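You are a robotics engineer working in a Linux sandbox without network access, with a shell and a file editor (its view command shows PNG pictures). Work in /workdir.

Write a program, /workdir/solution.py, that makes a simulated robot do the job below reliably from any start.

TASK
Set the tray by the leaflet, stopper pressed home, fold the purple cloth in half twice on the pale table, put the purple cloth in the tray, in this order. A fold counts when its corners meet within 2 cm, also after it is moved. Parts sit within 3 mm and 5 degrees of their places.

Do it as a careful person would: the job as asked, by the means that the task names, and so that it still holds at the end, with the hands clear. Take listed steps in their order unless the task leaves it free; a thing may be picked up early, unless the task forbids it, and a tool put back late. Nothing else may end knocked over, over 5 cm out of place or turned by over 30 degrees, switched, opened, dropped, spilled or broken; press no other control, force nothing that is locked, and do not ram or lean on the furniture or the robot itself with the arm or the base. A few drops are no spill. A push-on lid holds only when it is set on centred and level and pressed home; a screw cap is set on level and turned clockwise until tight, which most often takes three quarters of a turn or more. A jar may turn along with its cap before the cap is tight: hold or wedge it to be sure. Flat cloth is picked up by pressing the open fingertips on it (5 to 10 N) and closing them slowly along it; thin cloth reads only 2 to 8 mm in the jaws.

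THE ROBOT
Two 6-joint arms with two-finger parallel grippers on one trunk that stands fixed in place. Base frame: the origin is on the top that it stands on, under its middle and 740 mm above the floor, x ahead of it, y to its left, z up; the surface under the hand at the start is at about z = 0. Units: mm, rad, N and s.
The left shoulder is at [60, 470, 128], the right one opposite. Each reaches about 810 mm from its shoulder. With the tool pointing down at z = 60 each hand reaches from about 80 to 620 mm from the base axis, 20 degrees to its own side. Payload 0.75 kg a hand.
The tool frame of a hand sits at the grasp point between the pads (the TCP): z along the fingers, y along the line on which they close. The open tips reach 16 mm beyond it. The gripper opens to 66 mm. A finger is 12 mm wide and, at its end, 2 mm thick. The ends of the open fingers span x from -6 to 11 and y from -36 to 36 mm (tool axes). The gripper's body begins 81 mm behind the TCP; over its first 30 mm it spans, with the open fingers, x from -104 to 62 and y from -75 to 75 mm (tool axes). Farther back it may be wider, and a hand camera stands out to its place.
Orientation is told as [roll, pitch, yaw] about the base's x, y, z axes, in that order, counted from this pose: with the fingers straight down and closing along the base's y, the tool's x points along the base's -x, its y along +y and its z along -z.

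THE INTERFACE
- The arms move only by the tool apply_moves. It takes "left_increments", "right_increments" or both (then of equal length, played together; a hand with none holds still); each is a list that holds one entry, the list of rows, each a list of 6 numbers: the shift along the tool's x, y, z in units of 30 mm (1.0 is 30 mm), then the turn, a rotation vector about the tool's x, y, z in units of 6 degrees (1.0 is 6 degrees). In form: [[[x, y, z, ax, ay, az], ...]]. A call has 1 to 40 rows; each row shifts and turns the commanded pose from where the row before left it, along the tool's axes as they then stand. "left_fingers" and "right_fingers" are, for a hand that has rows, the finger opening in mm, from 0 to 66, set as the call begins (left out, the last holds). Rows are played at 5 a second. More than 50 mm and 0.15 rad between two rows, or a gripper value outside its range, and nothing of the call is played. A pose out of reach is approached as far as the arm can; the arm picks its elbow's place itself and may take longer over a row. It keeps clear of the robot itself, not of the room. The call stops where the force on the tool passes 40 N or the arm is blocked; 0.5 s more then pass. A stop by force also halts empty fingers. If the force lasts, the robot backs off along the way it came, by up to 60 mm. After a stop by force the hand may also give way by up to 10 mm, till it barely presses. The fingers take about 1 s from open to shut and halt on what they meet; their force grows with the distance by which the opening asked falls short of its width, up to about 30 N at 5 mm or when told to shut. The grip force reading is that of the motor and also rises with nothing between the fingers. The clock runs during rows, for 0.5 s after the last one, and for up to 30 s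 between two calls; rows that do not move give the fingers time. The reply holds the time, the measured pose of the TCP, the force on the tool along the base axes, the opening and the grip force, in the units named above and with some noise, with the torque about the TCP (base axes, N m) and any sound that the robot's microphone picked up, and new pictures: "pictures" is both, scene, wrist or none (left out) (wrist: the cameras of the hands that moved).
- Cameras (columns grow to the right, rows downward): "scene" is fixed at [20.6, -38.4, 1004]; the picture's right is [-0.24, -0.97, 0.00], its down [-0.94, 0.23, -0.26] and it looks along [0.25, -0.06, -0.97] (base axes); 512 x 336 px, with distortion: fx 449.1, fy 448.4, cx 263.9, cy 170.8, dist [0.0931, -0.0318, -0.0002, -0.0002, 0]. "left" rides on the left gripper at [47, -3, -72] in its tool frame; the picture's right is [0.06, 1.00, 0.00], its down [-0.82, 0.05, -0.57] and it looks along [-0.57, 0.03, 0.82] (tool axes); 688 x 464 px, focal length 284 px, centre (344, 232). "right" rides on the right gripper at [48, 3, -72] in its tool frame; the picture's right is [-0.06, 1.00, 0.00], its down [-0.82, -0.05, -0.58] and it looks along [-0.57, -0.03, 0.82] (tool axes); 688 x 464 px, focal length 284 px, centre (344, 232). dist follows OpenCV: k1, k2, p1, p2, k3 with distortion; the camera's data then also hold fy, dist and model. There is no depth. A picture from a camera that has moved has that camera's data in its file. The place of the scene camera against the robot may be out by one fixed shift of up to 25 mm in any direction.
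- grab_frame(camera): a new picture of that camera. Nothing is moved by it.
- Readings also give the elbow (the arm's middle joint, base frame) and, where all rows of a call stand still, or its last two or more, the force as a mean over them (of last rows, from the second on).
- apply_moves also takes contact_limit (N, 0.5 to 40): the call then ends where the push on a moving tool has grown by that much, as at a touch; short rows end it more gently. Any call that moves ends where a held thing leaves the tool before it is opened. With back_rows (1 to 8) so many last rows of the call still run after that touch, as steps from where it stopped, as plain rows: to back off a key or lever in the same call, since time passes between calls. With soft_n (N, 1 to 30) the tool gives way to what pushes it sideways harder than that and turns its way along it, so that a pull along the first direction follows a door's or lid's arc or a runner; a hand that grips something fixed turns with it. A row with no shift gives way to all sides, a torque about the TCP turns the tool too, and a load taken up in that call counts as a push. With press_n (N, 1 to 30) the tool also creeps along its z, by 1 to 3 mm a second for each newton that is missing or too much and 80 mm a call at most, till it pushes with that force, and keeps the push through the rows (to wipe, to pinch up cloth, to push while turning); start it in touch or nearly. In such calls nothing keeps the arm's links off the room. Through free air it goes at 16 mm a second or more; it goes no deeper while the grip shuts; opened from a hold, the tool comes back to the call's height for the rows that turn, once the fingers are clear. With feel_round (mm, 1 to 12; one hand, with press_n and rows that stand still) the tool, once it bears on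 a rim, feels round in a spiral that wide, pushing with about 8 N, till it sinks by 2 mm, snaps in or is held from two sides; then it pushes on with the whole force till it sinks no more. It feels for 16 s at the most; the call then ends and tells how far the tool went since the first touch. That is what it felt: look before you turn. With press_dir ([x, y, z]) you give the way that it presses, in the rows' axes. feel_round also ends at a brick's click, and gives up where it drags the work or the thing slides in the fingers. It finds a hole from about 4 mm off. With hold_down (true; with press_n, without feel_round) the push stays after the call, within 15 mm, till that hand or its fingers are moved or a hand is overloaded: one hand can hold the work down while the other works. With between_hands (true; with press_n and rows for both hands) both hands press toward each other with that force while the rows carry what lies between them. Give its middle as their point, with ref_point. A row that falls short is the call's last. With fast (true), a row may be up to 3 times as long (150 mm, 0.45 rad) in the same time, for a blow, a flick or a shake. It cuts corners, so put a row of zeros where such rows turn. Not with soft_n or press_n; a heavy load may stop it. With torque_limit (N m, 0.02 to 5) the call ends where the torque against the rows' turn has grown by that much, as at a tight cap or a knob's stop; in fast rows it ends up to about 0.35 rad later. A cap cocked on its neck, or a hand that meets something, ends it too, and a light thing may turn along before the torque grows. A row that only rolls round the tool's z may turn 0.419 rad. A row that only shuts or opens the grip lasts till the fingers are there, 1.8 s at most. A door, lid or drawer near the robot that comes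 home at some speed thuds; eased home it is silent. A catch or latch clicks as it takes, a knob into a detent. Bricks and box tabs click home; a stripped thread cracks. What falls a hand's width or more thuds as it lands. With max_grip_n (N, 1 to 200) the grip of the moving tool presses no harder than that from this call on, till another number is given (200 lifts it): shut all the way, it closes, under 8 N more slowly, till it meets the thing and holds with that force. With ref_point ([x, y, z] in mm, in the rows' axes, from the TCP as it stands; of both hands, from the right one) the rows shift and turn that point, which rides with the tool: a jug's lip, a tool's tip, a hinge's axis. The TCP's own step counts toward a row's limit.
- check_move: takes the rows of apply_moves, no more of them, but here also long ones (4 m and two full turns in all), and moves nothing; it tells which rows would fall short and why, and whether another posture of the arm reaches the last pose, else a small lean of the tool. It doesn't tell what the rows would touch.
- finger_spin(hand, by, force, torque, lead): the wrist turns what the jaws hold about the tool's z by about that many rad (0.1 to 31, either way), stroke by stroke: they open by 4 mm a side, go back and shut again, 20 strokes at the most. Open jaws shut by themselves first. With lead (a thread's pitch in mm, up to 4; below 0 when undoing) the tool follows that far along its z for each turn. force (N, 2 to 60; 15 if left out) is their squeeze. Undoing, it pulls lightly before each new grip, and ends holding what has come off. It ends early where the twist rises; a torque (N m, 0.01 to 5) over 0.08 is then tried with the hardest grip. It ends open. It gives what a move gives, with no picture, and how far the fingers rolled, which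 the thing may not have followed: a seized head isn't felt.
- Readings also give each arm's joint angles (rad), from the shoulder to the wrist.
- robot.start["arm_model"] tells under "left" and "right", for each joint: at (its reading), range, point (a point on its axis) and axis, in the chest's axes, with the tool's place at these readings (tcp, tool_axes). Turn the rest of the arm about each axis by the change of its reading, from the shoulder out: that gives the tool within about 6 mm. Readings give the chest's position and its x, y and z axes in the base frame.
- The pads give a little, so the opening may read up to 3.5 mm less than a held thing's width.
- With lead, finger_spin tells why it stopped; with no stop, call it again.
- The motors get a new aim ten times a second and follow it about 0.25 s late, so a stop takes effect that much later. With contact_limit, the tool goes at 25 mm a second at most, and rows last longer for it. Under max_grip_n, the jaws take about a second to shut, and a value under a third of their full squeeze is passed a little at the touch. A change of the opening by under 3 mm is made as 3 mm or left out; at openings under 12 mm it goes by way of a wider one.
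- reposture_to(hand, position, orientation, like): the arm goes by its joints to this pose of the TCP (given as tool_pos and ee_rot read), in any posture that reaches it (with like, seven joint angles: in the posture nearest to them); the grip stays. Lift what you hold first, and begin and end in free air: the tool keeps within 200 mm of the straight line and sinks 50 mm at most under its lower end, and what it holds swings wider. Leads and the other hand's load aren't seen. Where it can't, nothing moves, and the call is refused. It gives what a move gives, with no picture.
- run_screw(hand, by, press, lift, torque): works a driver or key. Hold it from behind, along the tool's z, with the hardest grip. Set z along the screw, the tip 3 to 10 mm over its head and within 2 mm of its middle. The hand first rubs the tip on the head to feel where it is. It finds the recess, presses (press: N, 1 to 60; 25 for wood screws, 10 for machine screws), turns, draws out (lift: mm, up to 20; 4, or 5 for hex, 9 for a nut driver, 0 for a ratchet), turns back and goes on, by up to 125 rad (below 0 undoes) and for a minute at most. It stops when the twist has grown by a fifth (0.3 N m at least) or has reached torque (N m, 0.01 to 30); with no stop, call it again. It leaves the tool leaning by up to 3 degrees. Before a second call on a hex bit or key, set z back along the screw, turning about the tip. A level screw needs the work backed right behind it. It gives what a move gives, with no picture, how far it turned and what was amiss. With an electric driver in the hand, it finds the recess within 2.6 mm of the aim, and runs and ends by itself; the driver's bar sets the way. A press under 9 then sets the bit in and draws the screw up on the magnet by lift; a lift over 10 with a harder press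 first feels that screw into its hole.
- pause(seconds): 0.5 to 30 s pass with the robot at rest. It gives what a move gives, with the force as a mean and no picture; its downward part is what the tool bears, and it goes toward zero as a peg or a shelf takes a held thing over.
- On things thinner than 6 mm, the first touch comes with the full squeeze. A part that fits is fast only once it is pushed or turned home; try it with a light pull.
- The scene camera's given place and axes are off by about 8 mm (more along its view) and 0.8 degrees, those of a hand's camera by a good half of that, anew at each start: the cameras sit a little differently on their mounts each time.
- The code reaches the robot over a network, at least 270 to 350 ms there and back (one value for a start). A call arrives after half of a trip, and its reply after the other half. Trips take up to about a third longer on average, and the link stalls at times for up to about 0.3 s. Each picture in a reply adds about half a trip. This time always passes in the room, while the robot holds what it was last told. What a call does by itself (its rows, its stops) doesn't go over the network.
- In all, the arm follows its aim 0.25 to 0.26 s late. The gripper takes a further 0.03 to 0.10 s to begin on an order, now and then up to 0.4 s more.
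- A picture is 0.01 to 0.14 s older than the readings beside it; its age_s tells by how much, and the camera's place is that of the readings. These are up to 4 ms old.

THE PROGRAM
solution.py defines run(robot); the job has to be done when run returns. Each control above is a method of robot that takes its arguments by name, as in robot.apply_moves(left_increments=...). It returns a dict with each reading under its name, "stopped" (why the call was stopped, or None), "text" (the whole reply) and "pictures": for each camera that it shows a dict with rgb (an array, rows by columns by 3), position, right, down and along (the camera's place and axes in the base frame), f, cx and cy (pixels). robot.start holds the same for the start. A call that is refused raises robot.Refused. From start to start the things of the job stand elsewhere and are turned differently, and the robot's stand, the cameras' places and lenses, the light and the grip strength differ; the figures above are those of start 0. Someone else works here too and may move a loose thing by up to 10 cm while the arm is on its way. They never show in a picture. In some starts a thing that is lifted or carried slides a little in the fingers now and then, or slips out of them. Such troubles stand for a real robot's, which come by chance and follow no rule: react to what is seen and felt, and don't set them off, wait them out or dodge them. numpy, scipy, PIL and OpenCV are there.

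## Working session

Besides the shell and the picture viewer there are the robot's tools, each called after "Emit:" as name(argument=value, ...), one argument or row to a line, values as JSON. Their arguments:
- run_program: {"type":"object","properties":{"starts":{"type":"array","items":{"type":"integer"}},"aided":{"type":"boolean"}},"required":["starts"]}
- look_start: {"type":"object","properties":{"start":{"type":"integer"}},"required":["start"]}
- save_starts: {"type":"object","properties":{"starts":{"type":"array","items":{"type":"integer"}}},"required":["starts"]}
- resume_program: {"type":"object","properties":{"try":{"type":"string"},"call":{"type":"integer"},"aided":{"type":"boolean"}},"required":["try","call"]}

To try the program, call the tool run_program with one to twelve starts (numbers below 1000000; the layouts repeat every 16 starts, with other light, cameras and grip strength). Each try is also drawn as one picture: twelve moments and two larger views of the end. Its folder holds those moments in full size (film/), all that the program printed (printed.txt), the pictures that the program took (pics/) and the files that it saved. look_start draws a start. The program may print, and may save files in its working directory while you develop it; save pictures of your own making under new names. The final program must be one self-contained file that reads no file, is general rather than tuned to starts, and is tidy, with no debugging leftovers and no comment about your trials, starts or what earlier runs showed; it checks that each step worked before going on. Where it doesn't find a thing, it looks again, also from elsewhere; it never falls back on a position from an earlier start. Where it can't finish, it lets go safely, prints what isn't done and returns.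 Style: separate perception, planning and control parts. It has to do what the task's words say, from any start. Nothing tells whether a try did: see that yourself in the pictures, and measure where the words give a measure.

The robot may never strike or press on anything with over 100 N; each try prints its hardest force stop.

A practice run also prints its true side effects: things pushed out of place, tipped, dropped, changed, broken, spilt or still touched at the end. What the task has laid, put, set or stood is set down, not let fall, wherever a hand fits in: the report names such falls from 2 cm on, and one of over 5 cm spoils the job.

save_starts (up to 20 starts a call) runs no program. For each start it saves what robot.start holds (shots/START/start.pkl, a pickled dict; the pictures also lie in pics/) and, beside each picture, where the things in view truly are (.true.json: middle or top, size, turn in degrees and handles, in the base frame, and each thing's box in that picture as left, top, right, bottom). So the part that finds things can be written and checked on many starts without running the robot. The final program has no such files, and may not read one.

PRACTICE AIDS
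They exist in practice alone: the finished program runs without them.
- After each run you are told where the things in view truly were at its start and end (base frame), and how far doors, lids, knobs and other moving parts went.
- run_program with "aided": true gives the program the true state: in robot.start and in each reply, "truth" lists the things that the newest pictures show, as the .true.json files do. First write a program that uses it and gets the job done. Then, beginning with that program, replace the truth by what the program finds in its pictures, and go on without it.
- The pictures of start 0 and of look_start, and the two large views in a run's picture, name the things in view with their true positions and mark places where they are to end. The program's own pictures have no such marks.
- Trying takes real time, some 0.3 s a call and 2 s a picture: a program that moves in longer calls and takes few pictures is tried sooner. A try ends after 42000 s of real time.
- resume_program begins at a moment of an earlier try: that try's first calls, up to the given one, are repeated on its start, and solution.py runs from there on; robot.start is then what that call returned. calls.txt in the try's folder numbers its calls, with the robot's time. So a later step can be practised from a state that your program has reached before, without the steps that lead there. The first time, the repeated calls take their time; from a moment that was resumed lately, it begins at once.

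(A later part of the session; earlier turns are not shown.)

```bash
cd /workdir && cat src/40_planning.py src/70_tray_work.py
```

```text
# =============================================================================
# Planning: free space, routes, grasps and placements
# =============================================================================

SIDE = {"left": 1, "right": -1}
OTHER = {"left": "right", "right": "left"}


def box_points(xs, ys, zs, step=25.0):
    return lattice(*[np.linspace(a, b, int(np.ceil((b - a) / step)) + 1) for a, b in (xs, ys, zs)])


HAND_BODY = np.concatenate([box_points((-30, 30), (-75, 75), (-108, -81), 30),
                            box_points((-104, -30), (-23, 23), (-160, -100), 30),
                            box_points((35, 64), (-22, 22), (-110, -68), 30),
                            box_points((-35, 35), (-35, 35), (-230, -120), 70)])
FINGER = np.array([(x, y, z) for z, xs, thick in ((16, (-3, 9), 2), (6, (-4, 12), 8),
                                                  (-6, (-7, 15), 14), (-19, (-13, 16), 21),
                                                  (-32, (-19, 18), 29), (-55, (-30, 30), 29))
                   for x in xs for y in (0, thick)], float)


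def finger_points(opening):
    finger = FINGER + (0, opening / 2, 0)
    return np.concatenate([finger, finger * (1, -1, 1)])


def hand_points(opening):
    return np.concatenate([finger_points(opening), HAND_BODY])


def tips_at(point, axes):
    """The tool pose that puts the finger tips at a point."""
    return Pose(np.asarray(point, float) - axes @ TIPS, axes)


def backed_off(pose, by):
    return pose.shifted(-by * pose.R[:, 2])


@dataclass
class Room:
    """What is known to be on the table."""
    leaflet: Leaflet
    tray: Slab = None
    board: Slab = None
    shirt: Heap = None
    cloth: Heap = None
    parts: dict = field(default_factory=dict)

    def clearance(self, points, but=(), board=True):
        """The distance of points from everything that a hand must not push, except the table."""
        pole = np.hypot(points[..., 0], points[..., 1]) - np.where(points[..., 2] < 110, 48, 28)
        things = [self.leaflet, board and self.board, self.shirt]
        things += [part for shape, part in self.parts.items() if shape not in but]
        return np.min([pole, self.tray_distance(points)]
                      + [thing.distance(points) for thing in things if thing], axis=0)

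    def tray_distance(self, points):
        """The distance of points from the tray's walls and floor."""
        wells = self.compartment, Slab((84, 198, TRAY_FLOOR), self.tray.point(102, 0), self.tray.yaw)
        within, z = -np.min([well.aside(points) for well in wells], axis=0), points[..., 2]
        to_wall = np.hypot(within, np.maximum(z - self.tray.size[2], 0))
        return np.where(within > 0, np.minimum(to_wall, z - TRAY_FLOOR + 2), self.tray.distance(points))

    @property
    def compartment(self):
        """The tray's large compartment, which is for the cloth."""
        return Slab((198, 198, TRAY_FLOOR), self.tray.point(-45, 0), self.tray.yaw)

    def may_hold(self, points):
        """Whether a part can be at these points."""
        return ((self.leaflet.distance(points) > 5) & (np.hypot(*points.T[:2]) > 58)
                & (self.shirt.distance(points) > -1))

    def level(self, xy):
        """The height of the surface that a part at xy rests on."""
        return max(BOARD_TOP * (self.board.aside(xy) < 0), TRAY_FLOOR * (self.tray.aside(xy) < 0))

    def free_spots(self, xs, ys, but=(), cloth=True):
        """Places on the table with their distance from the nearest thing."""
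        spots = lattice(np.arange(*xs, 20.0), np.arange(*ys, 20.0))
        room = self.clearance(at_level(spots, 8), but)
        if cloth and self.cloth:
            room = np.minimum(room, self.cloth.distance(at_level(spots, 8)))
        return spots, room


def pose_merit(room, arm, pose, opening, but, approach=60):
    """Rates a hand's pose and the straight way into it: 0 is ideal, None is not possible."""
    margin = min(arm.margin(pose), arm.margin(backed_off(pose, approach)))
    if margin < 0.09:
        return None
    fingers, body = pose.apply(finger_points(opening)), pose.apply(HAND_BODY)
    gap = min(room.clearance(fingers, but).min() + 4, fingers[:, 2].min() + 6,
              room.clearance(body, but).min() - 4, body[:, 2].min() - 4)
    if gap < 7:
        return None
    lean, twist = angle_between(pose.R[:, 2], -UP), abs(wrap(pose.yaw - arm.bearing(pose.p)))
    return min(gap - 22, 0) / 15 + 3 * min(margin - 0.25, 0) - lean - lean ** 2 / 2 - 0.08 * twist


@dataclass
class Grasp:
    pose: Pose
    width: float
    opening: float
    merit: float
    in_cloth: bool


def holds_on(part):
    """Where a part may be held: height on its axis, reach of the tips beyond that, and a penalty.

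    A stopper that stands free on its plug tips over unless the pads cover all of its cap.
    """
    if part.shape is STOPPER and part.tilt > 2.4:
        return [(14, 3.5, 0.0)]
    if part.shape is STOPPER:
        return [(16.5, 8.5 if part.tilt < 0.3 and part.foot[2] < 5 else 3.5, 0.0)]
    return {FLASK: [(33, 8, 0.0), (66, 5, 1.0)] + [(33, 0, 2.5)] * (part.tilt > 1),
            BOWL: [(37, 10, 0.0), (34, 2, 1.0)]}[part.shape]


def grasps(room, arm, part):
    """The ways in which an arm can take a part across its axis, the best first."""
    if abs(part.axis[2]) > 0.7:
        closings = unit(np.cross(at_level(along(np.radians(np.arange(0, 360, 15))), 0), part.axis))
        leans = (0, -0.2, 0.2, -0.4, 0.4, 0.6) if part.axis[2] > 0 else (0, -0.85, -0.78, 0.78, 0.85)
        upright = part.axis * np.sign(part.axis[2])
    else:
        closings = unit(np.cross(UP, part.axis)) * [[1], [-1]]
        leans, upright = np.arange(-0.9, 0.91, 0.15), UP
    found = []
    for (height, depth, penalty), y, lean in itertools.product(holds_on(part), closings, leans):
        z = turn(lean * y) @ -upright
        pose = tips_at(part.point(height) + depth * z, np.c_[np.cross(y, z), y, z])
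        width = 2 * float(part.shape.radius_at(height))
        for play, risk in ((20, 0.0), (7, 2.0)):
            opening = min(width + play, FULL_OPEN)
            merit = pose_merit(room, arm, pose, opening, [part.shape])
            if merit is not None:
                gap = room.cloth.distance(pose.apply(finger_points(opening))).min()
                nearness = ramp(gap, 15, 0) * (1 + max(65 - pose.p[2], 0) / 12)
                found.append(Grasp(pose, width, opening, merit - penalty - risk - nearness, gap < 4))
                break
    return sorted(found, key=lambda grasp: -grasp.merit)


def holding_pose(held, target, axes):
    """The tool pose nearest to `axes` that brings a held part (in tool axes) to a target."""
    axes = swing(axes @ held.axis, target.axis) @ axes
    return Pose(target.foot - axes @ held.foot, axes)


def placement(room, arm, held, target, opening):
    """The best tool pose for setting a held part down at a target, and its merit."""
    best, best_merit, but = None, -np.inf, [held.shape, SEATS[held.shape]]
    first = holding_pose(held, target, TOOL_DOWN).R
    for spin in np.radians(np.arange(0, 360, 15)):
        pose = holding_pose(held, target, turn(spin * target.axis) @ first)
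        merit = pose_merit(room, arm, pose, opening, but) if abs(pose.R[2, 1]) < 0.3 else None
        if merit is not None and merit > best_merit and arm.margin(pose.shifted(90 * UP)) > 0.06:
            best, best_merit = pose, merit
    return best, best_merit


def relay_spots(room, arms, shape):
    """A few free places on the table that both arms reach, the best first."""
    spots, gaps = room.free_spots((130, 460), (-140, 101), [shape])
    far = np.max([np.linalg.norm(spots - arm.chain.shoulder[:2], axis=1) for arm in arms.values()], 0)
    chosen = []
    for k in np.argsort(0.7 * np.maximum(far - 520, 0) - np.minimum(gaps, 105)):
        if gaps[k] > shape.radius + 15 and all(dist(spots[k], other) > 55 for other in chosen):
            chosen.append(spots[k])
    return chosen[:3]


@dataclass
class Move:
    hand: str
    grasp: Grasp
    target: Part
    merit: float


def best_move(room, arms, part, targets, hands=HANDS, steepest=np.pi):
    """The best way to take a part and set it down at one of the targets, or None."""
    choices = [(hand, grasp) for hand in hands for grasp in grasps(room, arms[hand], part)
               if angle_between(grasp.pose.R[:, 2], -part.axis) < steepest]
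    choices.sort(key=lambda choice: -choice[1].merit)
    best = None
    for (hand, grasp), target in itertools.product(choices[:110], targets):
        if best and grasp.merit < best.merit + 0.3:
            break
        pose, merit = placement(room, arms[hand], part.moved(grasp.pose.inverse()), target,
                                grasp.opening)
        if pose and (not best or grasp.merit + merit > best.merit + 0.15):
            best = Move(hand, grasp, target, grasp.merit + merit)
    return best


def plan_move(room, arms, part, home):
    """The next move that brings a part nearer to its home, or None.

    Only the right arm reaches the tray. A part that it cannot take from above is first stood up
    between the arms; failing that, it is laid there in a way that lets it be stood up; failing
    that, it is only shifted to where there is room to lay it.
    """
    spots = relay_spots(room, arms, part.shape)
    standing = [Part.resting(part.shape, spot, 0) for spot in spots]
    direct = best_move(room, arms, part, [home], ["right"], 0.45)
    relay = best_move(room, arms, part, standing)
    if direct and (not relay or direct.grasp.merit > relay.grasp.merit - 1.0):
        return direct
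    if relay:
        return relay
    lying = [Part.resting(part.shape, spot, 0, at(along(angle), 0))
             for spot in spots for angle in np.radians([-130, -90, -50, 50, 90, 130])]
    sequels = [best_move(room, arms, target, standing[:1]) for target in lying]
    order = sorted((-sequel.merit, k) for k, sequel in enumerate(sequels) if sequel)

    def laying(source):
        return next(filter(None, (best_move(room, arms, source, [lying[k]]) for _, k in order)), None)

    shifted = (Part.resting(part.shape, spot, 0, part.axis) for spot in spots)
    return laying(part) or best_move(room, arms, part, list(filter(laying, shifted)))


def between(arm, a, b, share):
    """A pose on the straight line from a to b, and the angle between the two.

    The hand turns the way round that its wrist allows.
    """
    roll = 0.0
    qa, qb = arm.joints_for(a), arm.joints_for(b)
    if qa is not None and qb is not None:
        roll = (qb - qa)[5] * arm.chain.signs[5] - (qb - qa)[0] * arm.chain.signs[0]
    tilt = turn_vector(b.R @ turn(-roll * UP) @ a.R.T)
    pose = Pose(a.p + share * (b.p - a.p), turn(share * tilt) @ a.R @ turn(share * roll * UP))
    return pose, abs(roll) + np.linalg.norm(tilt)


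def raised(arm, pose, level):
    """The pose lifted to a level, and drawn toward the shoulder if the arm is too short for that."""
    inward = -at(along(arm.bearing(pose.p)), 0)
    lifted = [pose.shifted(max(level - pose.p[2], 0) * UP + pull * inward) for pull in range(0, 120, 15)]
    return next((pose for pose in lifted if arm.margin(pose) > 0.05), pose)


def sweep(arm, a, b):
    """Poses from a to b that lie on a straight line in the joint angles."""
    qa, qb = arm.joints_for(a) + arm.offsets, arm.joints_for(b) + arm.offsets
    count = int(max(dist(a.p, b.p) / 32, np.abs(qb - qa).sum() / 0.2, between(arm, a, b, 1)[1] / 0.11))
    return [arm.chain.forward(q) for q in np.linspace(qa, qb, count + 2)[1:]]


def route(room, arm, goal, points, but=()):
    """A path up, across and down to a goal: the lowest that keeps points of the tool clear."""
    if arm.margin(goal) < 0.02:
        raise Setback(f"the {arm.name} hand cannot reach {np.round(goal.p)}")
    start, best, best_gap = arm.pose, None, -np.inf
    for level in (0, 60, 90, 120, 150, 180, 210):
        above = raised(arm, start, level)
        across = [above] + sweep(arm, above, raised(arm, goal, level))
        swept = np.array([pose.apply(points) for pose in across])
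        soft = room.cloth.distance(swept) if room.cloth else swept[..., 2] - 45
        gap = min(room.clearance(swept, but).min(), swept[..., 2].min(), soft.min())
        if gap > best_gap + 1:
            best, best_gap = across, gap
        if gap > 15:
            break
    return best[dist(best[0].p, start.p) < 1:] + [goal] * (dist(best[-1].p, goal.p) > 1)


# =============================================================================
# Control: setting the tray
# =============================================================================

SURE = 0.42         # support from which a fit is believed
LOOSE = 11.0        # a part that has slid this far in the fingers is set down and taken anew


class TrayWork:
    """Puts flask, stopper and bowl in their places, as the leaflet shows them."""

    def __init__(self, crew, views):
        self.crew, self.rig, self.arms, self.room = crew, crew.rig, crew.arms, crew.room
        self.placed = set()         # the parts that a close look has shown in their seats
        self.misses = []            # the places where a close look did not show the part
        self.last_places = {}       # where each part has last been for certain
        self.stopper_tight = False
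        self.cloth_moves = 0
        self.note_parts(views)

    # ---- finding -------------------------------------------------------------

    def note_part(self, views, shape):
        """Records where the views show a part; if they do not show it, it is forgotten."""
        ghosts = [place for place in self.misses if self.missed(place) > 1]
        part = find_part(views, shape, self.room, ghosts, self.last_places.get(shape))
        if SEATS[shape] in RINGS or SEATS[shape] in self.placed:
            at_home = refit_upright(nearest_views(views, self.home(shape).centre), self.home(shape), 6)
            if at_home.support > max(SURE, part.support - 0.12 if part else 0):
                part = at_home
        self.room.parts.pop(shape, None)
        if part and part.support > 0.2:
            self.room.parts[shape] = part
        if part and part.support > 0.66:
            self.last_places[shape] = part.centre[:2]
        say("found", show(part))  #D

    def note_parts(self, views):
        for shape in SEATS:
            if shape in self.placed:
                self.room.parts[shape] = self.home(shape)
            else:
                self.note_part(views, shape)

    def look_again(self):
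        """Surveys the table; from more places if a part has gone missing or does not show well."""
        for thorough in (True,) if self.misses else (False, True):
            self.note_parts(self.crew.survey(thorough))
            if all(shape in self.placed or shape in self.room.parts and self.room.parts[shape].support > 0.5
                   for shape in SEATS):
                return

    def missed(self, place):
        return sum(dist(place, miss) < 25 for miss in self.misses)

    def home(self, shape):
        seat = self.room.parts[SEATS[shape]]
        foot = seat.top - 10 * UP if shape is STOPPER else seat.foot
        return Part(shape, foot + shape.height / 2 * UP)

    def is_seated(self, part):
        """Whether a part is seen upright in its seat."""
        if part.support < SURE or SEATS[part.shape] not in self.room.parts:
            return False
        off = part.centre - self.home(part.shape).centre
        aside, above, tilt = (5.0, 9.0, 0.25) if part.shape is STOPPER else (8.0, 6.0, 0.08)
        return np.hypot(*off[:2]) < aside and off[2] < above and part.tilt < tilt

    def note_close(self, part):
        """Records a part as a close look shows it."""
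        self.room.parts[part.shape] = part
        self.placed.discard(part.shape)
        if part.support >= SURE:
            self.last_places[part.shape] = part.centre[:2]
        if self.is_seated(part):
            self.placed.add(part.shape)

    # ---- taking and putting --------------------------------------------------

    def holds(self, hand, grasp):
        return abs(self.arms[hand].opening + 1.5 - grasp.width) < 4.5

    def keep_holding(self, hand, grasp):
        if not self.holds(hand, grasp):
            raise Setback("a part has slipped out of the fingers")

    def take(self, hand, part, grasp):
        """Grips and lifts a part. Returns it in tool axes, or None after noting where it is now."""
        arm, shape = self.arms[hand], part.shape
        self.crew.park(OTHER[hand])
        views = self.crew.inspect(hand, grasp.pose, opening=FULL_OPEN)
        seen = refit(views, part)
        if seen.support < 0.62:
            other = fit_any_way(views, shape, part.centre[:2], self.room.level(part.centre[:2]))
            seen = other if other.support > seen.support + 0.04 else seen
        say("seen", hand, show(seen), "last", refit(views[-1:], seen, 2).support)  #D
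        if min(seen.support, refit(views[-1:], seen, 2).support) < SURE:
            self.misses.append(part.centre)
            self.look_again()
            return None
        self.note_close(seen)
        if angle_between(seen.axis, part.axis) > 0.2 or shape in self.placed:
            return None
        pose = holding_pose(part.moved(grasp.pose.inverse()), seen, grasp.pose.R)
        near = backed_off(pose, min(shape.height / 2 + 18, 45))
        self.rig.move({hand: near}, fingers={hand: grasp.opening}, rest=2)
        self.rig.settle({hand: near}, 1.0, 3)
        self.rig.move({hand: pose}, step=8)
        if dist(arm.pose.p, pose.p) < 6:
            self.rig.settle({hand: pose}, 1.2, 2)
        if dist(arm.pose.p, pose.p) < 4:
            held = seen.moved(arm.pose.inverse())
            self.rig.fingers({hand: min(grasp.width + 4, grasp.opening)}, rows=1)
            self.rig.fingers({hand: 0})
            say("gripped", arm.pose.p - pose.p, arm.opening, arm.grip)  #D
            if self.holds(hand, grasp):
                self.rig.move({hand: arm.pose.shifted(25 * UP)}, step=10, pictures="wrist")
            if self.holds(hand, grasp):
                lifted = self.see_held(hand, Part(shape, held.centre * (1, 0, 1), unit(held.axis * (1, 0, 1))))
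                if dist(lifted.centre, held.centre) < LOOSE:
                    return lifted
                self.crew.press_down(hand, holding_pose(lifted, seen, arm.pose.R), 1.8)
        say("take failed", arm.pose.p - pose.p, arm.opening)  #D
        self.let_go(hand, grasp)
        self.check(hand, shape)
        return None

    def see_held(self, hand, held):
        """How a part sits in the fingers by now, from the picture of the last move."""
        seen = held_part(self.rig.picture(hand), held)
        keep(self.rig.picture(hand), "held"); say("held", seen.centre - held.centre, np.degrees(seen.axis - held.axis), seen.support)  #D
        return seen if seen.support > 0.3 else held

    def let_go(self, hand, grasp):
        arm = self.arms[hand]
        self.rig.fingers({hand: min(arm.opening + 8, grasp.opening)}, rows=2)
        self.rig.fingers({hand: grasp.opening}, rows=1)
        self.rig.move({hand: backed_off(arm.pose, 55)}, step=15)

    def past_rim(self, hand, pose, heights):
        """Lowers a held part to some heights over its seat; where it meets the rim, tries a little aside.

        Returns the pose in the seat that it was on the way to when it got through, or None.
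        """
        arm = self.arms[hand]
        for shift in [(0, 0), *2.0 * along(pose.yaw + np.radians([0, 180, 60, 240, 120, 300]))]:
            aim = pose.shifted(at(shift, 0))
            self.rig.move({hand: aim.shifted(14 * UP)}, step=4)
            self.rig.settle({hand: aim.shifted(14 * UP)}, 0.6)
            for height in heights:
                if self.rig.move({hand: aim.shifted(height * UP)}, step=4, touching=True):
                    return None
                say("rim", height, arm.pose.p - aim.p, arm.force[2])  #D
                if arm.pose.p[2] - aim.p[2] > height + 1.7:
                    break
            else:
                return aim
        return None

    def lower(self, hand, held, grasp, target, exactly):
        """Sets a held part down from just above a target until it bears.

        Returns the part in tool axes and how far short of the target it has stopped.
        """
        arm = self.arms[hand]
        for _ in range(3):
            self.keep_holding(hand, grasp)
            self.rig.move({hand: holding_pose(held, target, arm.pose.R).shifted(15 * UP)},
                          step=15, pictures="wrist")
            self.keep_holding(hand, grasp)
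            before, held = held, self.see_held(hand, held)
            if dist(before.foot, held.foot) < 3:
                break
        pose = holding_pose(held, target, arm.pose.R)
        if exactly:
            pose = self.past_rim(hand, pose, (6,) if held.shape is STOPPER else (6, 3))
            if pose is None:
                return held, np.inf
        else:
            self.rig.move({hand: pose.shifted(6 * UP)}, step=4)
        height = self.crew.press_down(hand, pose, 1.8)
        say("lowered", arm.pose.p - pose.p, arm.force, arm.opening)  #D
        pressed = held_part(self.rig.look(hand), held)
        say("pressedlook", pressed.foot - held.foot, pressed.support)  #D
        if held.shape is not STOPPER and pressed.support > SURE and dist(pressed.foot, held.foot) > 6:
            return pressed, dist(pressed.moved(arm.pose).foot, target.foot)
        return held, height

    def put_home(self, hand, held, grasp):
        """Tries to set a held part into its seat. Returns the part in tool axes, and the outcome."""
        arm, shape, kind, first = self.arms[hand], held.shape, SEATS[held.shape], held
        for _ in range(3):
            pose = placement(self.room, arm, held, self.home(shape), grasp.opening)[0]
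            if pose is None or angle_between(pose.R[:, 2], -UP) > 0.7 or dist(held.centre, first.centre) > LOOSE:
                break
            seat = refit_upright(self.crew.inspect(hand, pose, held=held), self.room.parts[kind], 14)
            say("seat", show(seat), seat.centre - self.room.parts[kind].centre)  #D
            self.keep_holding(hand, grasp)
            if seat.support < 0.56:
                self.placed.discard(kind)
                break
            self.room.parts[kind] = seat
            try:
                held, height = self.lower(hand, held, grasp, self.home(shape), True)
            except Setback:
                self.keep_holding(hand, grasp)
                height = np.inf
            if height < (7 if shape is STOPPER else 4) or self.snapped():
                return held, True
            self.rig.move({hand: arm.pose.shifted(15 * UP)}, step=8)
        return held, False

    def put_down(self, hand, held, grasp, targets):
        """Sets a held part on the table at the first target that the arm can reach."""
        arm = self.arms[hand]
        for target in targets:
            pose = placement(self.room, arm, held, target, grasp.opening)[0]
            if pose:
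                self.crew.travel(hand, pose.shifted(25 * UP), held)
                return self.lower(hand, held, grasp, target, False)[0]
        raise Setback(f"there is no room to put the {held.shape.name} down")

    def check(self, hand, shape):
        """Looks at a part from where the hand has drawn back to, and from one side."""
        arm = self.arms[hand]
        self.rig.fingers({hand: FULL_OPEN}, rows=2, pictures="wrist")
        views = [self.rig.picture(hand)]
        keep(views[0], "check")  #D
        stands = [Pose(arm.pose.apply((-20, aside, -15)), arm.pose.R) for aside in (50, -50)]
        views += [self.crew.look(hand, stand) for stand in stands if arm.margin(stand) > 0.05][:2]
        seen = refit(views, self.room.parts[shape])
        say("check", show(seen), seen.centre - self.home(shape).centre)  #D
        self.note_close(seen)
        if seen.support < SURE:
            self.misses.append(seen.centre)
            self.look_again()

    def snapped(self):
        """Whether the stopper has been heard to snap in since it was last taken."""
        self.stopper_tight |= any("snap" in sound for sound in self.rig.sounds)
        return self.stopper_tight

    # ---- the steps -----------------------------------------------------------

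    def move_part(self, part, move):
        hand, grasp, shape = move.hand, move.grasp, part.shape
        homeward = dist(move.target.centre, self.home(shape).centre) < 1
        held = self.take(hand, part, grasp)
        if not held:
            return
        if shape is STOPPER:
            self.rig.sounds, self.stopper_tight = [], False
        held, seated = self.put_home(hand, held, grasp) if homeward else (held, False)
        if not seated:
            spots = relay_spots(self.room, self.arms, shape)
            held = self.put_down(hand, held, grasp, [move.target] * (not homeward)
                                 + [Part.resting(shape, spot, 0) for spot in spots])
        self.room.parts[shape] = held.moved(self.arms[hand].pose)
        self.last_places[shape] = self.arms[hand].tips[:2]
        self.let_go(hand, grasp)
        if homeward and not seated:
            self.look_again()
        else:
            self.check(hand, shape)

    def press_stopper(self):
        """Presses the stopper with the shut finger tips, and feels whether it is home."""
        arm, top = self.arms["right"], self.room.parts[STOPPER].top
        pose = tips_at(top, hand_axes(arm.bearing(top)))
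        self.crew.travel("right", pose.shifted(25 * UP), opening=8)
        self.rig.settle({"right": pose.shifted(8 * UP)})
        self.crew.press_down("right", pose, 1.5)
        self.rig.press("right", 26)
        proud = arm.tips[2] - self.home(STOPPER).top[2]
        self.stopper_tight = self.snapped() or proud < 3.2
        say("pressed", arm.pose.p - pose.p, arm.force, proud, self.stopper_tight)  #D
        self.rig.move({"right": pose.shifted(55 * UP)}, step=10)
        self.check("right", STOPPER)

    def next_part(self):
        """The first part in the leaflet's order that is not yet in its place, or None."""
        return next((shape for shape in SEATS if shape not in self.placed
                     or shape is STOPPER and not self.snapped()), None)

    def under_cloth(self, part, move):
        """Whether the cloth hides a part, lies on it or is in the way of the fingers."""
        if not part:
            return True
        rim = part.centre[:2] + (part.shape.radius + 10) * along(np.linspace(0, 2 * np.pi, 16))
        around = np.mean(self.room.cloth.distance(at_level(rim, 3)) < 2)
        return around > 0.4 or around > 0 and (not move or move.grasp.in_cloth or move.merit < -2
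                                               or part.support < 0.55 or self.missed(part.centre))

    def advance(self, shape, move_cloth):
        """Does the next thing that a part needs."""
        if shape in self.placed:
            return self.press_stopper()
        part = self.room.parts.get(shape)
        move = part and plan_move(self.room, self.arms, part, self.home(shape))
        say("plan", shape.name, move and (move.hand, move.merit, move.grasp.width, move.grasp.in_cloth, move.grasp.pose.yaw, move.grasp.pose.R[:, 2], move.target.centre, move.target.tilt))  #D
        if self.under_cloth(part, move) and self.cloth_moves < 4:
            self.cloth_moves, self.misses = self.cloth_moves + 1, []
            move_cloth(part)
            self.look_again()
        elif move:
            try:
                self.move_part(part, move)
            except Setback:
                if self.arms[move.hand].shut:
                    self.last_places[shape] = self.arms[move.hand].tips[:2]
                raise
        else:
            self.misses += [part.centre] if part else []
            raise Setback(f"the {shape.name} cannot be " + ("taken" if part else "found"))

    def set_tray(self, move_cloth):
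        """Works through the leaflet. `move_cloth` takes the cloth off a part."""
        if any(shape not in self.room.parts or self.room.parts[shape].support < 0.3 for shape in SEATS):
            self.look_again()
        upset = False
        for _ in range(30):
            shape = self.next_part()
            if shape is None:
                return
            try:
                if upset:
                    self.crew.put_everything_down()
                    self.look_again()
                upset = False
                self.advance(shape, move_cloth)
            except Setback:
                say("SETBACK", sys.exc_info()[1])  #D
                upset = True
        raise Unfinished(f"the {shape.name} is not in its place")

    def confirm(self):
        """Whether a close look shows all three parts in their seats. Others are struck off."""
        middle = (self.room.parts[SMALL_RING].centre + self.room.parts[LARGE_RING].centre)[:2] / 2
        yaw, arm = self.room.tray.yaw, self.arms["right"]
        stands = [leaning(self.room, arm, at(middle - 75 * along(yaw + swerve), 150), hand_axes(yaw + swerve))
                  for swerve in (0.6, 0.0, -0.6)]
        views = [self.crew.look("right", stand, opening=FULL_OPEN) for stand in stands]
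        for shape in SEATS:
            seen = refit_upright(views, self.home(shape), 8)
            say("confirm", show(seen), seen.centre - self.home(shape).centre)  #D
            if seen.support < SURE:
                self.placed.discard(shape)
        return self.next_part() is None
```

```bash
cd /workdir && cat src/60_control.py; cat dev/s2.py; cat build.sh; cat src/86_common.py; cat dev/wrap.py
```

```text
# =============================================================================
# Control: the two arms
# =============================================================================

class Arm:
    """One arm: its calibration, its latest readings and the pose it is commanded to."""

    def __init__(self, name, start):
        self.name = name
        self.chain = Chain(start["arm_model"][name], np.array(start["chest position"]))
        self.offsets = np.zeros(6)
        self.cast = (0.0, 0.0)
        self.read(start)
        picture = start["pictures"][name]
        axes = Rotation.from_matrix(np.c_[picture["right"], picture["down"], picture["along"]])
        self.nominal_mount = self.pose.inverse() @ Pose(np.array(picture["position"], float),
                                                        axes.as_matrix())
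        self.mount = self.nominal_mount
        self.drag = np.zeros(6)
        self.command = self.command_for(self.q, self.drag)
        self.goal = self.pose
        self.shut = False

    def read(self, reply):
        axes = Rotation.from_euler("xyz", reply[self.name + "_ee_rot"]).as_matrix() @ TOOL_DOWN
        q = self.chain.inverse(Pose(np.array(reply[self.name + "_tool_pos"], float), axes))
        told = np.array(reply[self.name + "_joint angles"])[Chain.JOINTS]
        self.q = q if q is not None and np.abs(q - told).max() < 0.02 else told
        self.opening = reply[self.name + "_opening"]
        self.grip = reply[self.name + "_finger_force"]
        self.force = np.array(reply.get(self.name + "_mean force",
                                        reply[self.name + "_wrist_force"]))

    @property
    def pose(self):
        return self.chain.forward(self.q + self.offsets)

    @property
    def tips(self):
        return self.pose.apply(TIPS)

    def joints_for(self, pose):
        q = self.chain.inverse(pose)
        return None if q is None else q - self.offsets

    def margin(self, pose):
        """How far a pose is from the arm's limits, and from reaching out of the mapped space, in rad."""
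        q = self.joints_for(pose)
        if q is None:
            return -1.0
        elbow = self.chain.links(q)[2][2] - self.chain.shoulder
        outside = elbow[1] * np.sign(self.chain.shoulder[1])
        widest = np.abs(pose.apply(HAND_BODY)[:, 1]).max() - abs(self.chain.shoulder[1])
        return min(self.chain.margin(q), min(70 - outside, elbow[0] + 170, 190 - widest) / 300)

    def bearing(self, point):
        """The heading from the shoulder to a point."""
        return heading(np.asarray(point)[:2] - self.chain.shoulder[:2])

    def lag(self, q):
        """How far the joints trail their command: by the arm's weight, and by friction."""
        _, axes, points = self.chain.links(q)
        outward = np.cross(axes[1], UP)
        upper, fore = (points[2] - points[1]) @ outward, (points[4] - points[2]) @ outward
        load = (2.2 * upper + 1.3 * fore) / 1000
        return (np.array([0, -22 * load, -0.02 * fore, 0, 0, 0]) / 1000,
                np.array([2.3, 8.7 + 11 * abs(load), 7.5, 2.5, 3.3, 3.5]) / 1000)

    def command_for(self, q, drag):
        sag, friction = self.lag(q)
        return q + sag + drag * friction

    def commands_for(self, poses):
        """Joint commands along a path, each leading by the friction that it has to overcome."""
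        commands, drag, last = [], self.drag.copy(), self.q.copy()
        for pose in poses:
            q = self.joints_for(pose)
            if q is None or self.chain.margin(q) < 0.0 or self.margin(pose) < -0.05:
                raise Setback(f"the {self.name} hand cannot reach {np.round(pose.p)}")
            moves = np.abs(q - last) > 0.0007
            drag[moves], last[moves] = np.sign(q - last)[moves], q[moves]
            commands.append(self.command_for(q, drag))
        return commands

    def rows_for(self, commands):
        rows, last = [], self.chain.forward(self.command)
        for command in commands:
            pose = self.chain.forward(command)
            step = last.inverse() @ pose
            rows.append([*map(float, step.p / 30), *map(float, turn_vector(step.R) / np.radians(6))])
            last = pose
        return rows

    def rebase(self, before, played):
        """After a free move, works out from the readings where in its dead band each joint is."""
        if played:
            change = played[-1] - played[max(len(played) - 3, 0)] if len(played) > 2 else 0 * before
            moved = self.q - before
            sag, friction = self.lag(self.q)
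            lag = (played[-1] - self.q - sag) / friction
            sliding = (np.abs(moved) > np.where(lag * moved > 0, 0.0015, 0.004)) & (change * moved >= 0)
            self.drag = np.where(sliding, np.sign(moved), np.clip(lag, -1, 1))
        else:
            self.drag = np.zeros(6)
        self.command = self.command_for(self.q, self.drag)

    def view(self, picture):
        centre = np.array([picture["cx"], picture["cy"]]) - 0.5
        return View(self.name, picture["rgb"], picture["f"], centre, self.pose @ self.mount,
                    self.pose, self.q, self.opening, self.cast)

    def corrected(self, view):
        """An earlier view with its poses and colours by the present calibration."""
        tool = self.chain.forward(view.q + self.offsets)
        return replace(view, tool=tool, camera=tool @ self.mount, cast=self.cast)


class Rig:
    """Moves the arms along paths of true tool poses and takes their pictures."""

    MAX_ROWS = 40

    def __init__(self, robot):
        self.robot = robot
        self.arms = {hand: Arm(hand, robot.start) for hand in HANDS}
        self.reply = robot.start
        self.sounds = []

    def _sample(self, paths, step):
        """Cuts the hands' paths into rows that are played together."""
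        poses = {hand: [] for hand in paths}
        last = {hand: self.arms[hand].pose for hand in paths}
        for k in range(max(map(len, paths.values()))):
            goals = {hand: path[min(k, len(path) - 1)] for hand, path in paths.items()}
            count = int(np.ceil(max(
                max(dist(last[hand].p, goal.p) / step,
                    between(self.arms[hand], last[hand], goal, 1)[1] / 0.125, 0.1)
                for hand, goal in goals.items())))
            for hand, goal in goals.items():
                poses[hand] += [between(self.arms[hand], last[hand], goal, (i + 1) / count)[0]
                                for i in range(count)]
            last = goals
        return poses

    def _keep_apart(self, poses):
        """Refuses rows that would bring the hands together."""
        count = len(next(iter(poses.values())))
        tracks = [[arm.pose] + poses.get(hand, [arm.pose] * count) for hand, arm in self.arms.items()]
        gaps = [cdist(left.apply(HAND_BODY), right.apply(HAND_BODY)).min() for left, right in zip(*tracks)]
        if min(gaps) < min(12, gaps[0] - 4):
            raise Setback("the hands would meet")

    def _within_row_limits(self, commands):
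        """Splits the rows that the allowance for friction has made too long."""
        result = {hand: [self.arms[hand].command] for hand in commands}
        for row in zip(*commands.values()):
            parts = 1
            for hand, command in zip(commands, row):
                chain = self.arms[hand].chain
                step = chain.forward(result[hand][-1]).inverse() @ chain.forward(command)
                size = max(np.linalg.norm(step.p) / 48, np.linalg.norm(turn_vector(step.R)) / 0.145)
                parts = max(parts, int(np.ceil(size)))
            for hand, command in zip(commands, row):
                result[hand] += list(np.linspace(result[hand][-1], command, parts + 1)[1:])
        return {hand: list_[1:] for hand, list_ in result.items()}

    def _send(self, rows, fingers=None, **options):
        for hand in rows:
            options[hand + "_increments"] = [rows[hand]]
            if fingers and hand in fingers:
                options[hand + "_fingers"] = float(fingers[hand])
                self.arms[hand].shut = fingers[hand] == 0
        self.reply = self.robot.apply_moves(**options)
        for arm in self.arms.values():
            arm.read(self.reply)
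        self.sounds += [line for line in self.reply["text"].splitlines() if "heard" in line]
        return self.reply["stopped"] or ("out of reach" if "out of reach" in self.reply["text"]
                                         else None)

    def _back_up(self, starts, poses):
        """Goes back some rows along paths on which an arm has been blocked."""
        ways = {}
        for hand, path in poses.items():
            here, path = self.arms[hand].pose.apply(HAND_BODY), [starts[hand]] + path
            row = np.argmin([np.abs(pose.apply(HAND_BODY) - here).max() for pose in path])
            ways[hand] = path[row::-1][:12]
        self.move(ways, touching=True, parting=True)

    def move(self, paths, step=35.0, rest=1, touching=False, fingers=None, parting=False, **options):
        """Plays a path (a pose or a list of poses) per hand.

        A move that is meant to touch returns why it stopped, if it did; any other must not stop.
        """
        paths = {hand: path if isinstance(path, list) else [path] for hand, path in paths.items()}
        starts, poses = {hand: self.arms[hand].pose for hand in paths}, self._sample(paths, step)
        if not parting:
            self._keep_apart(poses)
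        commands = {hand: self.arms[hand].commands_for(poses[hand]) for hand in poses}
        commands = {hand: list_ + list_[-1:] * rest
                    for hand, list_ in self._within_row_limits(commands).items()}
        for first in range(0, len(next(iter(commands.values()))), self.MAX_ROWS):
            part = {hand: list_[first:first + self.MAX_ROWS] for hand, list_ in commands.items()}
            before = {hand: self.arms[hand].q for hand in part}
            stop = self._send({hand: self.arms[hand].rows_for(part[hand]) for hand in part},
                              fingers, **options)
            for hand in part:
                arm = self.arms[hand]
                arm.goal, arm.command = paths[hand][-1], part[hand][-1]
                if stop or not touching:
                    arm.rebase(before[hand], None if stop else part[hand][:len(part[hand]) - rest])
            if stop and not touching:
                if "blocked" in stop:
                    self._back_up(starts, poses)
                raise Setback(f"a move was cut short: {stop}")
            if stop:
                return stop
        return None

    def settle(self, goals, tolerance=0.8, tries=4):
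        """Nudges the hands until they are where they should be."""
        for _ in range(tries):
            off = {hand: goal for hand, goal in goals.items()
                   if dist(self.arms[hand].pose.p, goal.p) > tolerance}
            if not off:
                return
            self.move(off)

    def fingers(self, openings, rows=3, **options):
        return self._send({hand: [[0.0] * 6] * rows for hand in openings}, openings, **options)

    def press(self, hand, force, rows=15):
        """Pushes along the fingers with a force, for a few seconds."""
        self._send({hand: [[0.0] * 6] * rows}, press_n=force)
        self.arms[hand].rebase(None, None)

    def picture(self, hand):
        """The view that came with the last reply."""
        return self.arms[hand].view(self.reply["pictures"][hand])

    def look(self, hand):
        return self.arms[hand].view(self.robot.grab_frame(camera=hand)["pictures"][hand])


import sys,glob,re,numpy as np
# one compact line per attempt
for d in sorted(glob.glob(f'/workdir/runs/{sys.argv[1]}*'),key=lambda d:int(d.split('start')[-1])):
    back=0; out='== '+d.split('/')[-1]
    for l in open(d+'/log.txt'):
        w=l.split()
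        if len(w)<3: continue
        k=w[2]; c=np.array([[int(v) for v in m] for m in re.findall(r'\((-?\d+) (-?\d+) (-?\d+)\)',l)]); br=[[float(x) for x in b.split()] for b in re.findall(r'\[([-\d. ]+)\]',l)]
        if k=='laid': back=int(w[4]=='-1')
        if k=='SPREAD': out+=f'\n {w[0]} {w[1]} '
        elif k=='TRAY': out+=f' tray {w[0]} {w[1]}'
        elif k=='line': out+=f" {w[3][0].upper()}{np.argmax(c[:,1]*(1 if w[3]=='left' else -1)) if len(c) else ''}:{w[4]}"
        elif k=='flank': out+='f'
        elif k=='pair': out+=f' P{w[3]}{w[4]}'
        elif k=='laid': out+=f" LAY{w[3]}{'-' if w[4]=='-1' else ''}@{w[0]}" 
        elif k=='TIP': out+=' tip'+'/'.join(f'({b[0]:.0f},{b[1]:.0f},{b[2]:.0f})' for b in br)
        elif k=='grabbed': out+=f' grab{w[3]}'
        elif k=='bent' and br: out+=f'>({br[0][0]:.0f},{br[0][1]:.0f},{br[0][2]:.0f})'
        elif k=='HEIGHT': out+=f' H{"-"*(w[4]=="-1")}{w[3]}/'+(str(c[np.argsort(c[:,0]*(-1 if w[4]=='-1' else 1))[:2 if np.ptp(c[:,0])>100 else 4],2].max()) if len(c) else '')
        elif k=='UNFOLD': out+=' UNFOLD\n   '
        elif k=='stroked': out+=' stroke'
        elif k=='opened' and br[1][0]>170 and float(l.split(']')[2].split()[1])>.35: out+=f' O({br[1][0]:.0f}x{br[1][1]:.0f} {br[2][1-back]:.0f},{br[2][2+back]:.0f})'
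        elif k=='sheet': out+=f" S{w[3]}@{w[0]}(ex {br[1][0]:.0f},{br[1][1]:.0f} sup {l.split(']')[2].split()[1]} c{max(br[2]):.0f} s{max(br[3]):.1f} T{'/'.join(re.findall(r'[0-9]+',l.split('TRUE')[-1])) if 'TRUE' in l else ''})"
        elif k=='scooped': out+=f" scoop{w[3]}"
        elif k in('SETBACK','DONE'): out+=' !'+' '.join(w[2+(k=='SETBACK'):])[:48]+'!'
        elif k=='[stop]': out+=' [stop '+' '.join(w[3:])[:25]+']'
    print(out)
#!/bin/sh
# usage: build.sh dev/main.py  (dev build)
cd /workdir; cat src/[0-8]*.py "$1" dev/wrap.py > solution.py; python3 -m py_compile solution.py
def show_top(top, tag="top", marks=(), box=(40, 560, -420, 330)):
    im = top.rgb[:, :, ::-1].copy()
    for p in (top.outline - top.CORNER).astype(int): im[p[0], p[1]] = (0, 255, 255)
    x0, x1, y0, y1 = box; y0 = max(y0, -520)
    im = np.ascontiguousarray(im[x0:x1, int(y0 - top.CORNER[1]):int(y1 - top.CORNER[1])][::-1, ::-1])
    px = lambda c: (int(y1 - 1 - c[1]), int(x1 - 1 - c[0]))
    if DEV.get("truth") and "purple cloth" in DEV["truth"]:
        for k, c in enumerate(corners()):
            cv2.circle(im, px(c), 2, (0, 255, 0), -1); cv2.putText(im, f"{k}", px(c + [3, -3, 0]), 0, .45, (0, 255, 0), 1)
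    for m in marks: cv2.drawMarker(im, px(m), (0, 0, 255), cv2.MARKER_TILTED_CROSS, 8)
    for x in range(100, 600, 100): cv2.putText(im, str(x), (0, x1 - x + 4), 0, .35, (0, 255, 255), 1)
    for y in range(-400, 400, 100): cv2.putText(im, str(y), (y1 - y - 12, 10), 0, .35, (0, 255, 255), 1)
    DEV["n"] += 1; cv2.imwrite(f"d{DEV['n']:03d}_{tag}.png", im)

def true_tip(corner):
    if not (DEV.get("truth") or {}).get("purple cloth"): return ""
    c = corners(); t = c[np.argmin(np.linalg.norm(c[:, :2] - corner.point, axis=1))]
    return np.array([*((t[:2] - corner.point) @ along(corner.bisector + np.array([np.pi, np.pi / 2])).T), t[2]])
_run = run
def run(robot):
    import traceback
    try: _run(robot)
    except Exception as e:
        open("trace.txt", "w").write(traceback.format_exc()); print("EXC", repr(e), [f.name + ":" + str(f.lineno) for f in traceback.extract_tb(e.__traceback__)][2:])
```

```bash
cd /workdir && python3 dev/s2.py 104
```

```text
== 104_start162 tray 459 t=927
 469 t=962  L3:300 R1:378 [stop stopped in row 4 (left ha] P249mth= LAY0@533 O(254x290 2,2) LAY0@549 O(248x292 4,4) LAY1@566 S1@572(ex 6,-1 sup 0.878 c6 s4.5 T4/6/296) H5.74/7 H7.33/7 H5.89/6 LAY2@603 S2@608(ex 6,2 sup 0.96 c6 s2.7 T2/6/12) scoop2.4 S2@635(ex 2,2 sup 0.959 c4 s2.3 T1/7/11) !DONE TRUE pairs 1 7 max 11!
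== 104_start164 tray 139 t=305
 149 t=340  L2:303 R0:330 P278mth= LAY0@198 O(233x270 44,-2)
 204 t=513  L2:281 R0:277 R0:271 P218mtt R1:309 P199sth= R0:319 P216sht R3:370 !the left hand cannot pinch at [331. -52.]!
 334 t=925  R0:282 R0:289 L2:299 !the hands would meet!
 391 t=1113  R1:216 R1:227 L3:258 R1:293 P197shhx R2:368 P236sth= LAY0@488 O(235x280 17,2) stroke tip(-15,2,4)/(-20,2,1) O(234x280 15,2) LAY0@522 O(238x286 -2,15) stroke tip(-15,-6,11)/(-12,-4,10) grab1.7>(-5,-3,8) O(243x289 -1,17) LAY0-@563 O(250x290 17,-2) stroke tip(-16,-5,14)/(-19,-10,14) grab1.4>(-6,-14,14) O(251x289 14,-2) LAY0-@607 O(233x290 -1,11) tip(-10,6,4)/(-14,14,3) O(232x290 -0,11) LAY0@630 O(250x292 4,2) LAY0@648 O(243x290 0,13) tip(-12,-5,7)/(-9,-2,8) O(243x291 1,13) LAY0@672 O(217x291 17,-2) stroke tip(-16,14,5)/(-20,2,1) O(217x290 19,-1) LAY0-@704 O(245x292 -0,16) stroke tip(-12,-3,4)/(-15,1,1) O(245x291 -1,10) LAY0-@737 O(243x290 15,-1) stroke tip(-14,-6,16)/(-17,-12,13) grab1.4>(-5,-12,18) O(241x290 14,0) LAY0@779 O(252x290 6,9) LAY0@795 O(232x294 8,1) LAY1@813 S1@819(ex 12,-10 sup 0.769 c7 s4.2 T16/21/299)
== 104_start165 !there is no room to put the stopper down! !there is no room to put the stopper down! !there is no room to put the stopper down! !there is no room to put the stopper down! !there is no room to put the stopper down! !there is no room to put the stopper down! !there is no room to put the stopper down! !there is no room to put the stopper down! !there is no room to put the stopper down! !there is no room to put the stopper down! !there is no room to put the stopper down! !there is no room to put the stopper down! !there is no room to put the stopper down! !there is no room to put the stopper down! !there is no room to put the stopper down! !there is no room to put the stopper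 down! !there is no room to put the stopper down! !there is no room to put the stopper down! !there is no room to put the stopper down! !there is no room to put the stopper down! !there is no room to put the stopper down! !there is no room to put the stopper down! !there is no room to put the stopper down! !there is no room to put the stopper down! !there is no room to put the stopper down!
== 104_start167 [stop stopped in row 5 (left ha] !a move was cut short: stopped in row 5 (left han! tray 237 t=594
 247 t=629  L0:163 L0:194 R2:300 !the hands would meet!
 309 t=824  R3:236 R3:231 [stop stopped in row 4 (left ha] L0:283 L0:277 P154stt L1:285 L1:285 P217stt L0:325 P231sth= LAY0@437 O(217x275 9,18) stroke tip(-14,-6,13)/(-9,-7,15) grab0.8>(-3,-11,12) O(218x276 8,13) LAY0@483 O(238x288 24,0) stroke tip(-19,2,13)/(-29,5,19) grab1.6>(-14,6,12) O(237x288 10,-1) LAY0-@524 O(248x292 3,4) LAY0@542 O(253x292 19,5) stroke tip(-12,1,13)/(-19,2,17) grab1.2>(-11,1,14) O(255x292 10,4) LAY0@585 O(243x291 3,3) LAY1@604 S1@610(ex 8,-3 sup 0.87 c7 s3.5 T8/11/300) H4.71/4 H7.26/4 H5.17/3 LAY2@642 S2@647(ex 2,24 sup 0.521 c25 s26.5 T11/68/116)
 647 t=1831  L2:298 R1:287 P172mhh= R0:207 R0:212 L3:233 L3:239 P124mtt L3:286 L3:274 P205mth= L2:291 P106mth= L1:188 L1:198 R2:188 R2:192 L3:221 L3:230 R2:302 P69mtt !no two corners of the cloth can be found!
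== 104_start169 tray 198 t=403
 208 t=438  L3:269 L3:279 R1:298 P196mtt R0:328 P278shh= LAY0@315 O(190x281 34,2)
 321 t=758  L3:310 P287mhh= LAY0@362 O(212x290 23,3) stroke tip(-22,-19,4)/(-43,7,1) O(212x290 22,2) LAY0@399 O(240x292 0,8) LAY0-@418 O(238x291 20,4) stroke tip(-18,-3,16)/(-10,-1,19) grab1>(-0,-0,17) O(238x291 12,4) LAY0@463 O(250x292 1,20) stroke tip(-17,-11,-1)/(-36,-3,1) O(249x292 -0,19) LAY0@497 O(235x294 8,4) LAY0-@516 O(251x292 0,19) stroke tip(-14,3,10)/(-12,-3,13) O(251x292 1,12) LAY0@552 O(241x290 22,2) stroke tip(-23,13,3)/(-37,17,1) O(240x290 24,1) LAY0@588 O(246x292 5,12) tip(-12,-9,10)/(-17,-7,1) O(246x292 6,12) LAY0-@615 O(243x292 18,3) stroke tip(-16,-2,10)/(-8,-3,15) O(243x292 16,4) LAY0@650 O(252x292 3,20) stroke tip(-15,-10,-1)/(-33,-3,1) O(252x292 3,17) LAY0@690 O(234x291 18,6) stroke tip(-16,11,1)/(-27,11,1) O(233x290 17,6) LAY0-@726 O(249x292 2,16) stroke tip(-14,1,12)/(-12,-5,14) grab1.4>(-4,-5,8) O(250x292 3,6) [stop stopped in row 4 (right h] LAY0-@772 O(245x294 21,3) stroke tip(-15,3,12)/(-8,3,17) grab1.1>(3,5,11) O(246x294 8,3) LAY0@830 O(210x292 6,8) LAY0@849
 855 t=2083  R0:291 !the left hand cannot pinch at [324. -51.]!
== 104_start171 tray 480 t=970
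 490 t=1006  !the cloth has slipped out of the fingers!
 2559 t=3717  R1:228 R1:249 L3:341 P267shh= LAY0@2612
== 104_start174 tray 256 t=487
 266 t=522  L2:288 R1:342 P258mhh= LAY0@318 O(246x289 3,1) LAY0@336 O(240x294 4,3) LAY1@355 S1@361(ex 6,-2 sup 0.891 c5 s3.2 T2/3/297) H1.37/2 H3.59/2 LAY2@384 S2@389(ex 5,1 sup 0.914 c8 s3.3 T5/6/10) scoop3.5 S2@416(ex 2,2 sup 0.948 c1 s2.8 T3/5/7) !DONE TRUE pairs 3 5 max 7!
== 104_start175 tray 241 t=572
 251 t=607  R2:360 P248sth= LAY0@294 O(237x290 33,12) stroke stroke tip(-42,19,19)/(-67,-0,1) tip(-7,-11,1)/(-6,-12,1) O(234x288 35,8) LAY0@342 O(232x292 0,10) O(232x292 2,11) LAY0-@369 O(240x294 38,2) stroke stroke tip(-21,1,26)/(-19,1,27) grab1.5>(-8,0,19) O(239x293 12,2) LAY0-@428 O(234x292 -2,7) LAY0@447 O(244x290 3,3) LAY0@463 O(245x294 4,7) LAY1@483 S1@489(ex 8,-4 sup 0.901 c8 s3.3 T9/14/299) H1.13/9 H11.4/9 H9.2/7 LAY2@519 S2@524(ex 17,1 sup 0.751 c19 s8.5 T5/8/40)
 524 t=1329  R2:239 R2:314 P207stt R2:311 P207sthx [stop stopped in row 6 (right h] R1:305 P229sht R2:276 R2:302 P199sht R3:262 R3:290 P216mhhx R0:230 R0:262 L3:295 P202sth= L2:368 P260mhh= LAY0@804 O(226x288 2,16) stroke tip(-18,-1,5)/(-27,1,1) O(225x286 1,17) LAY0@837 O(243x291 24,2) stroke tip(-25,13,10)/(-40,4,3) O(243x291 26,2) LAY0-@873
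```

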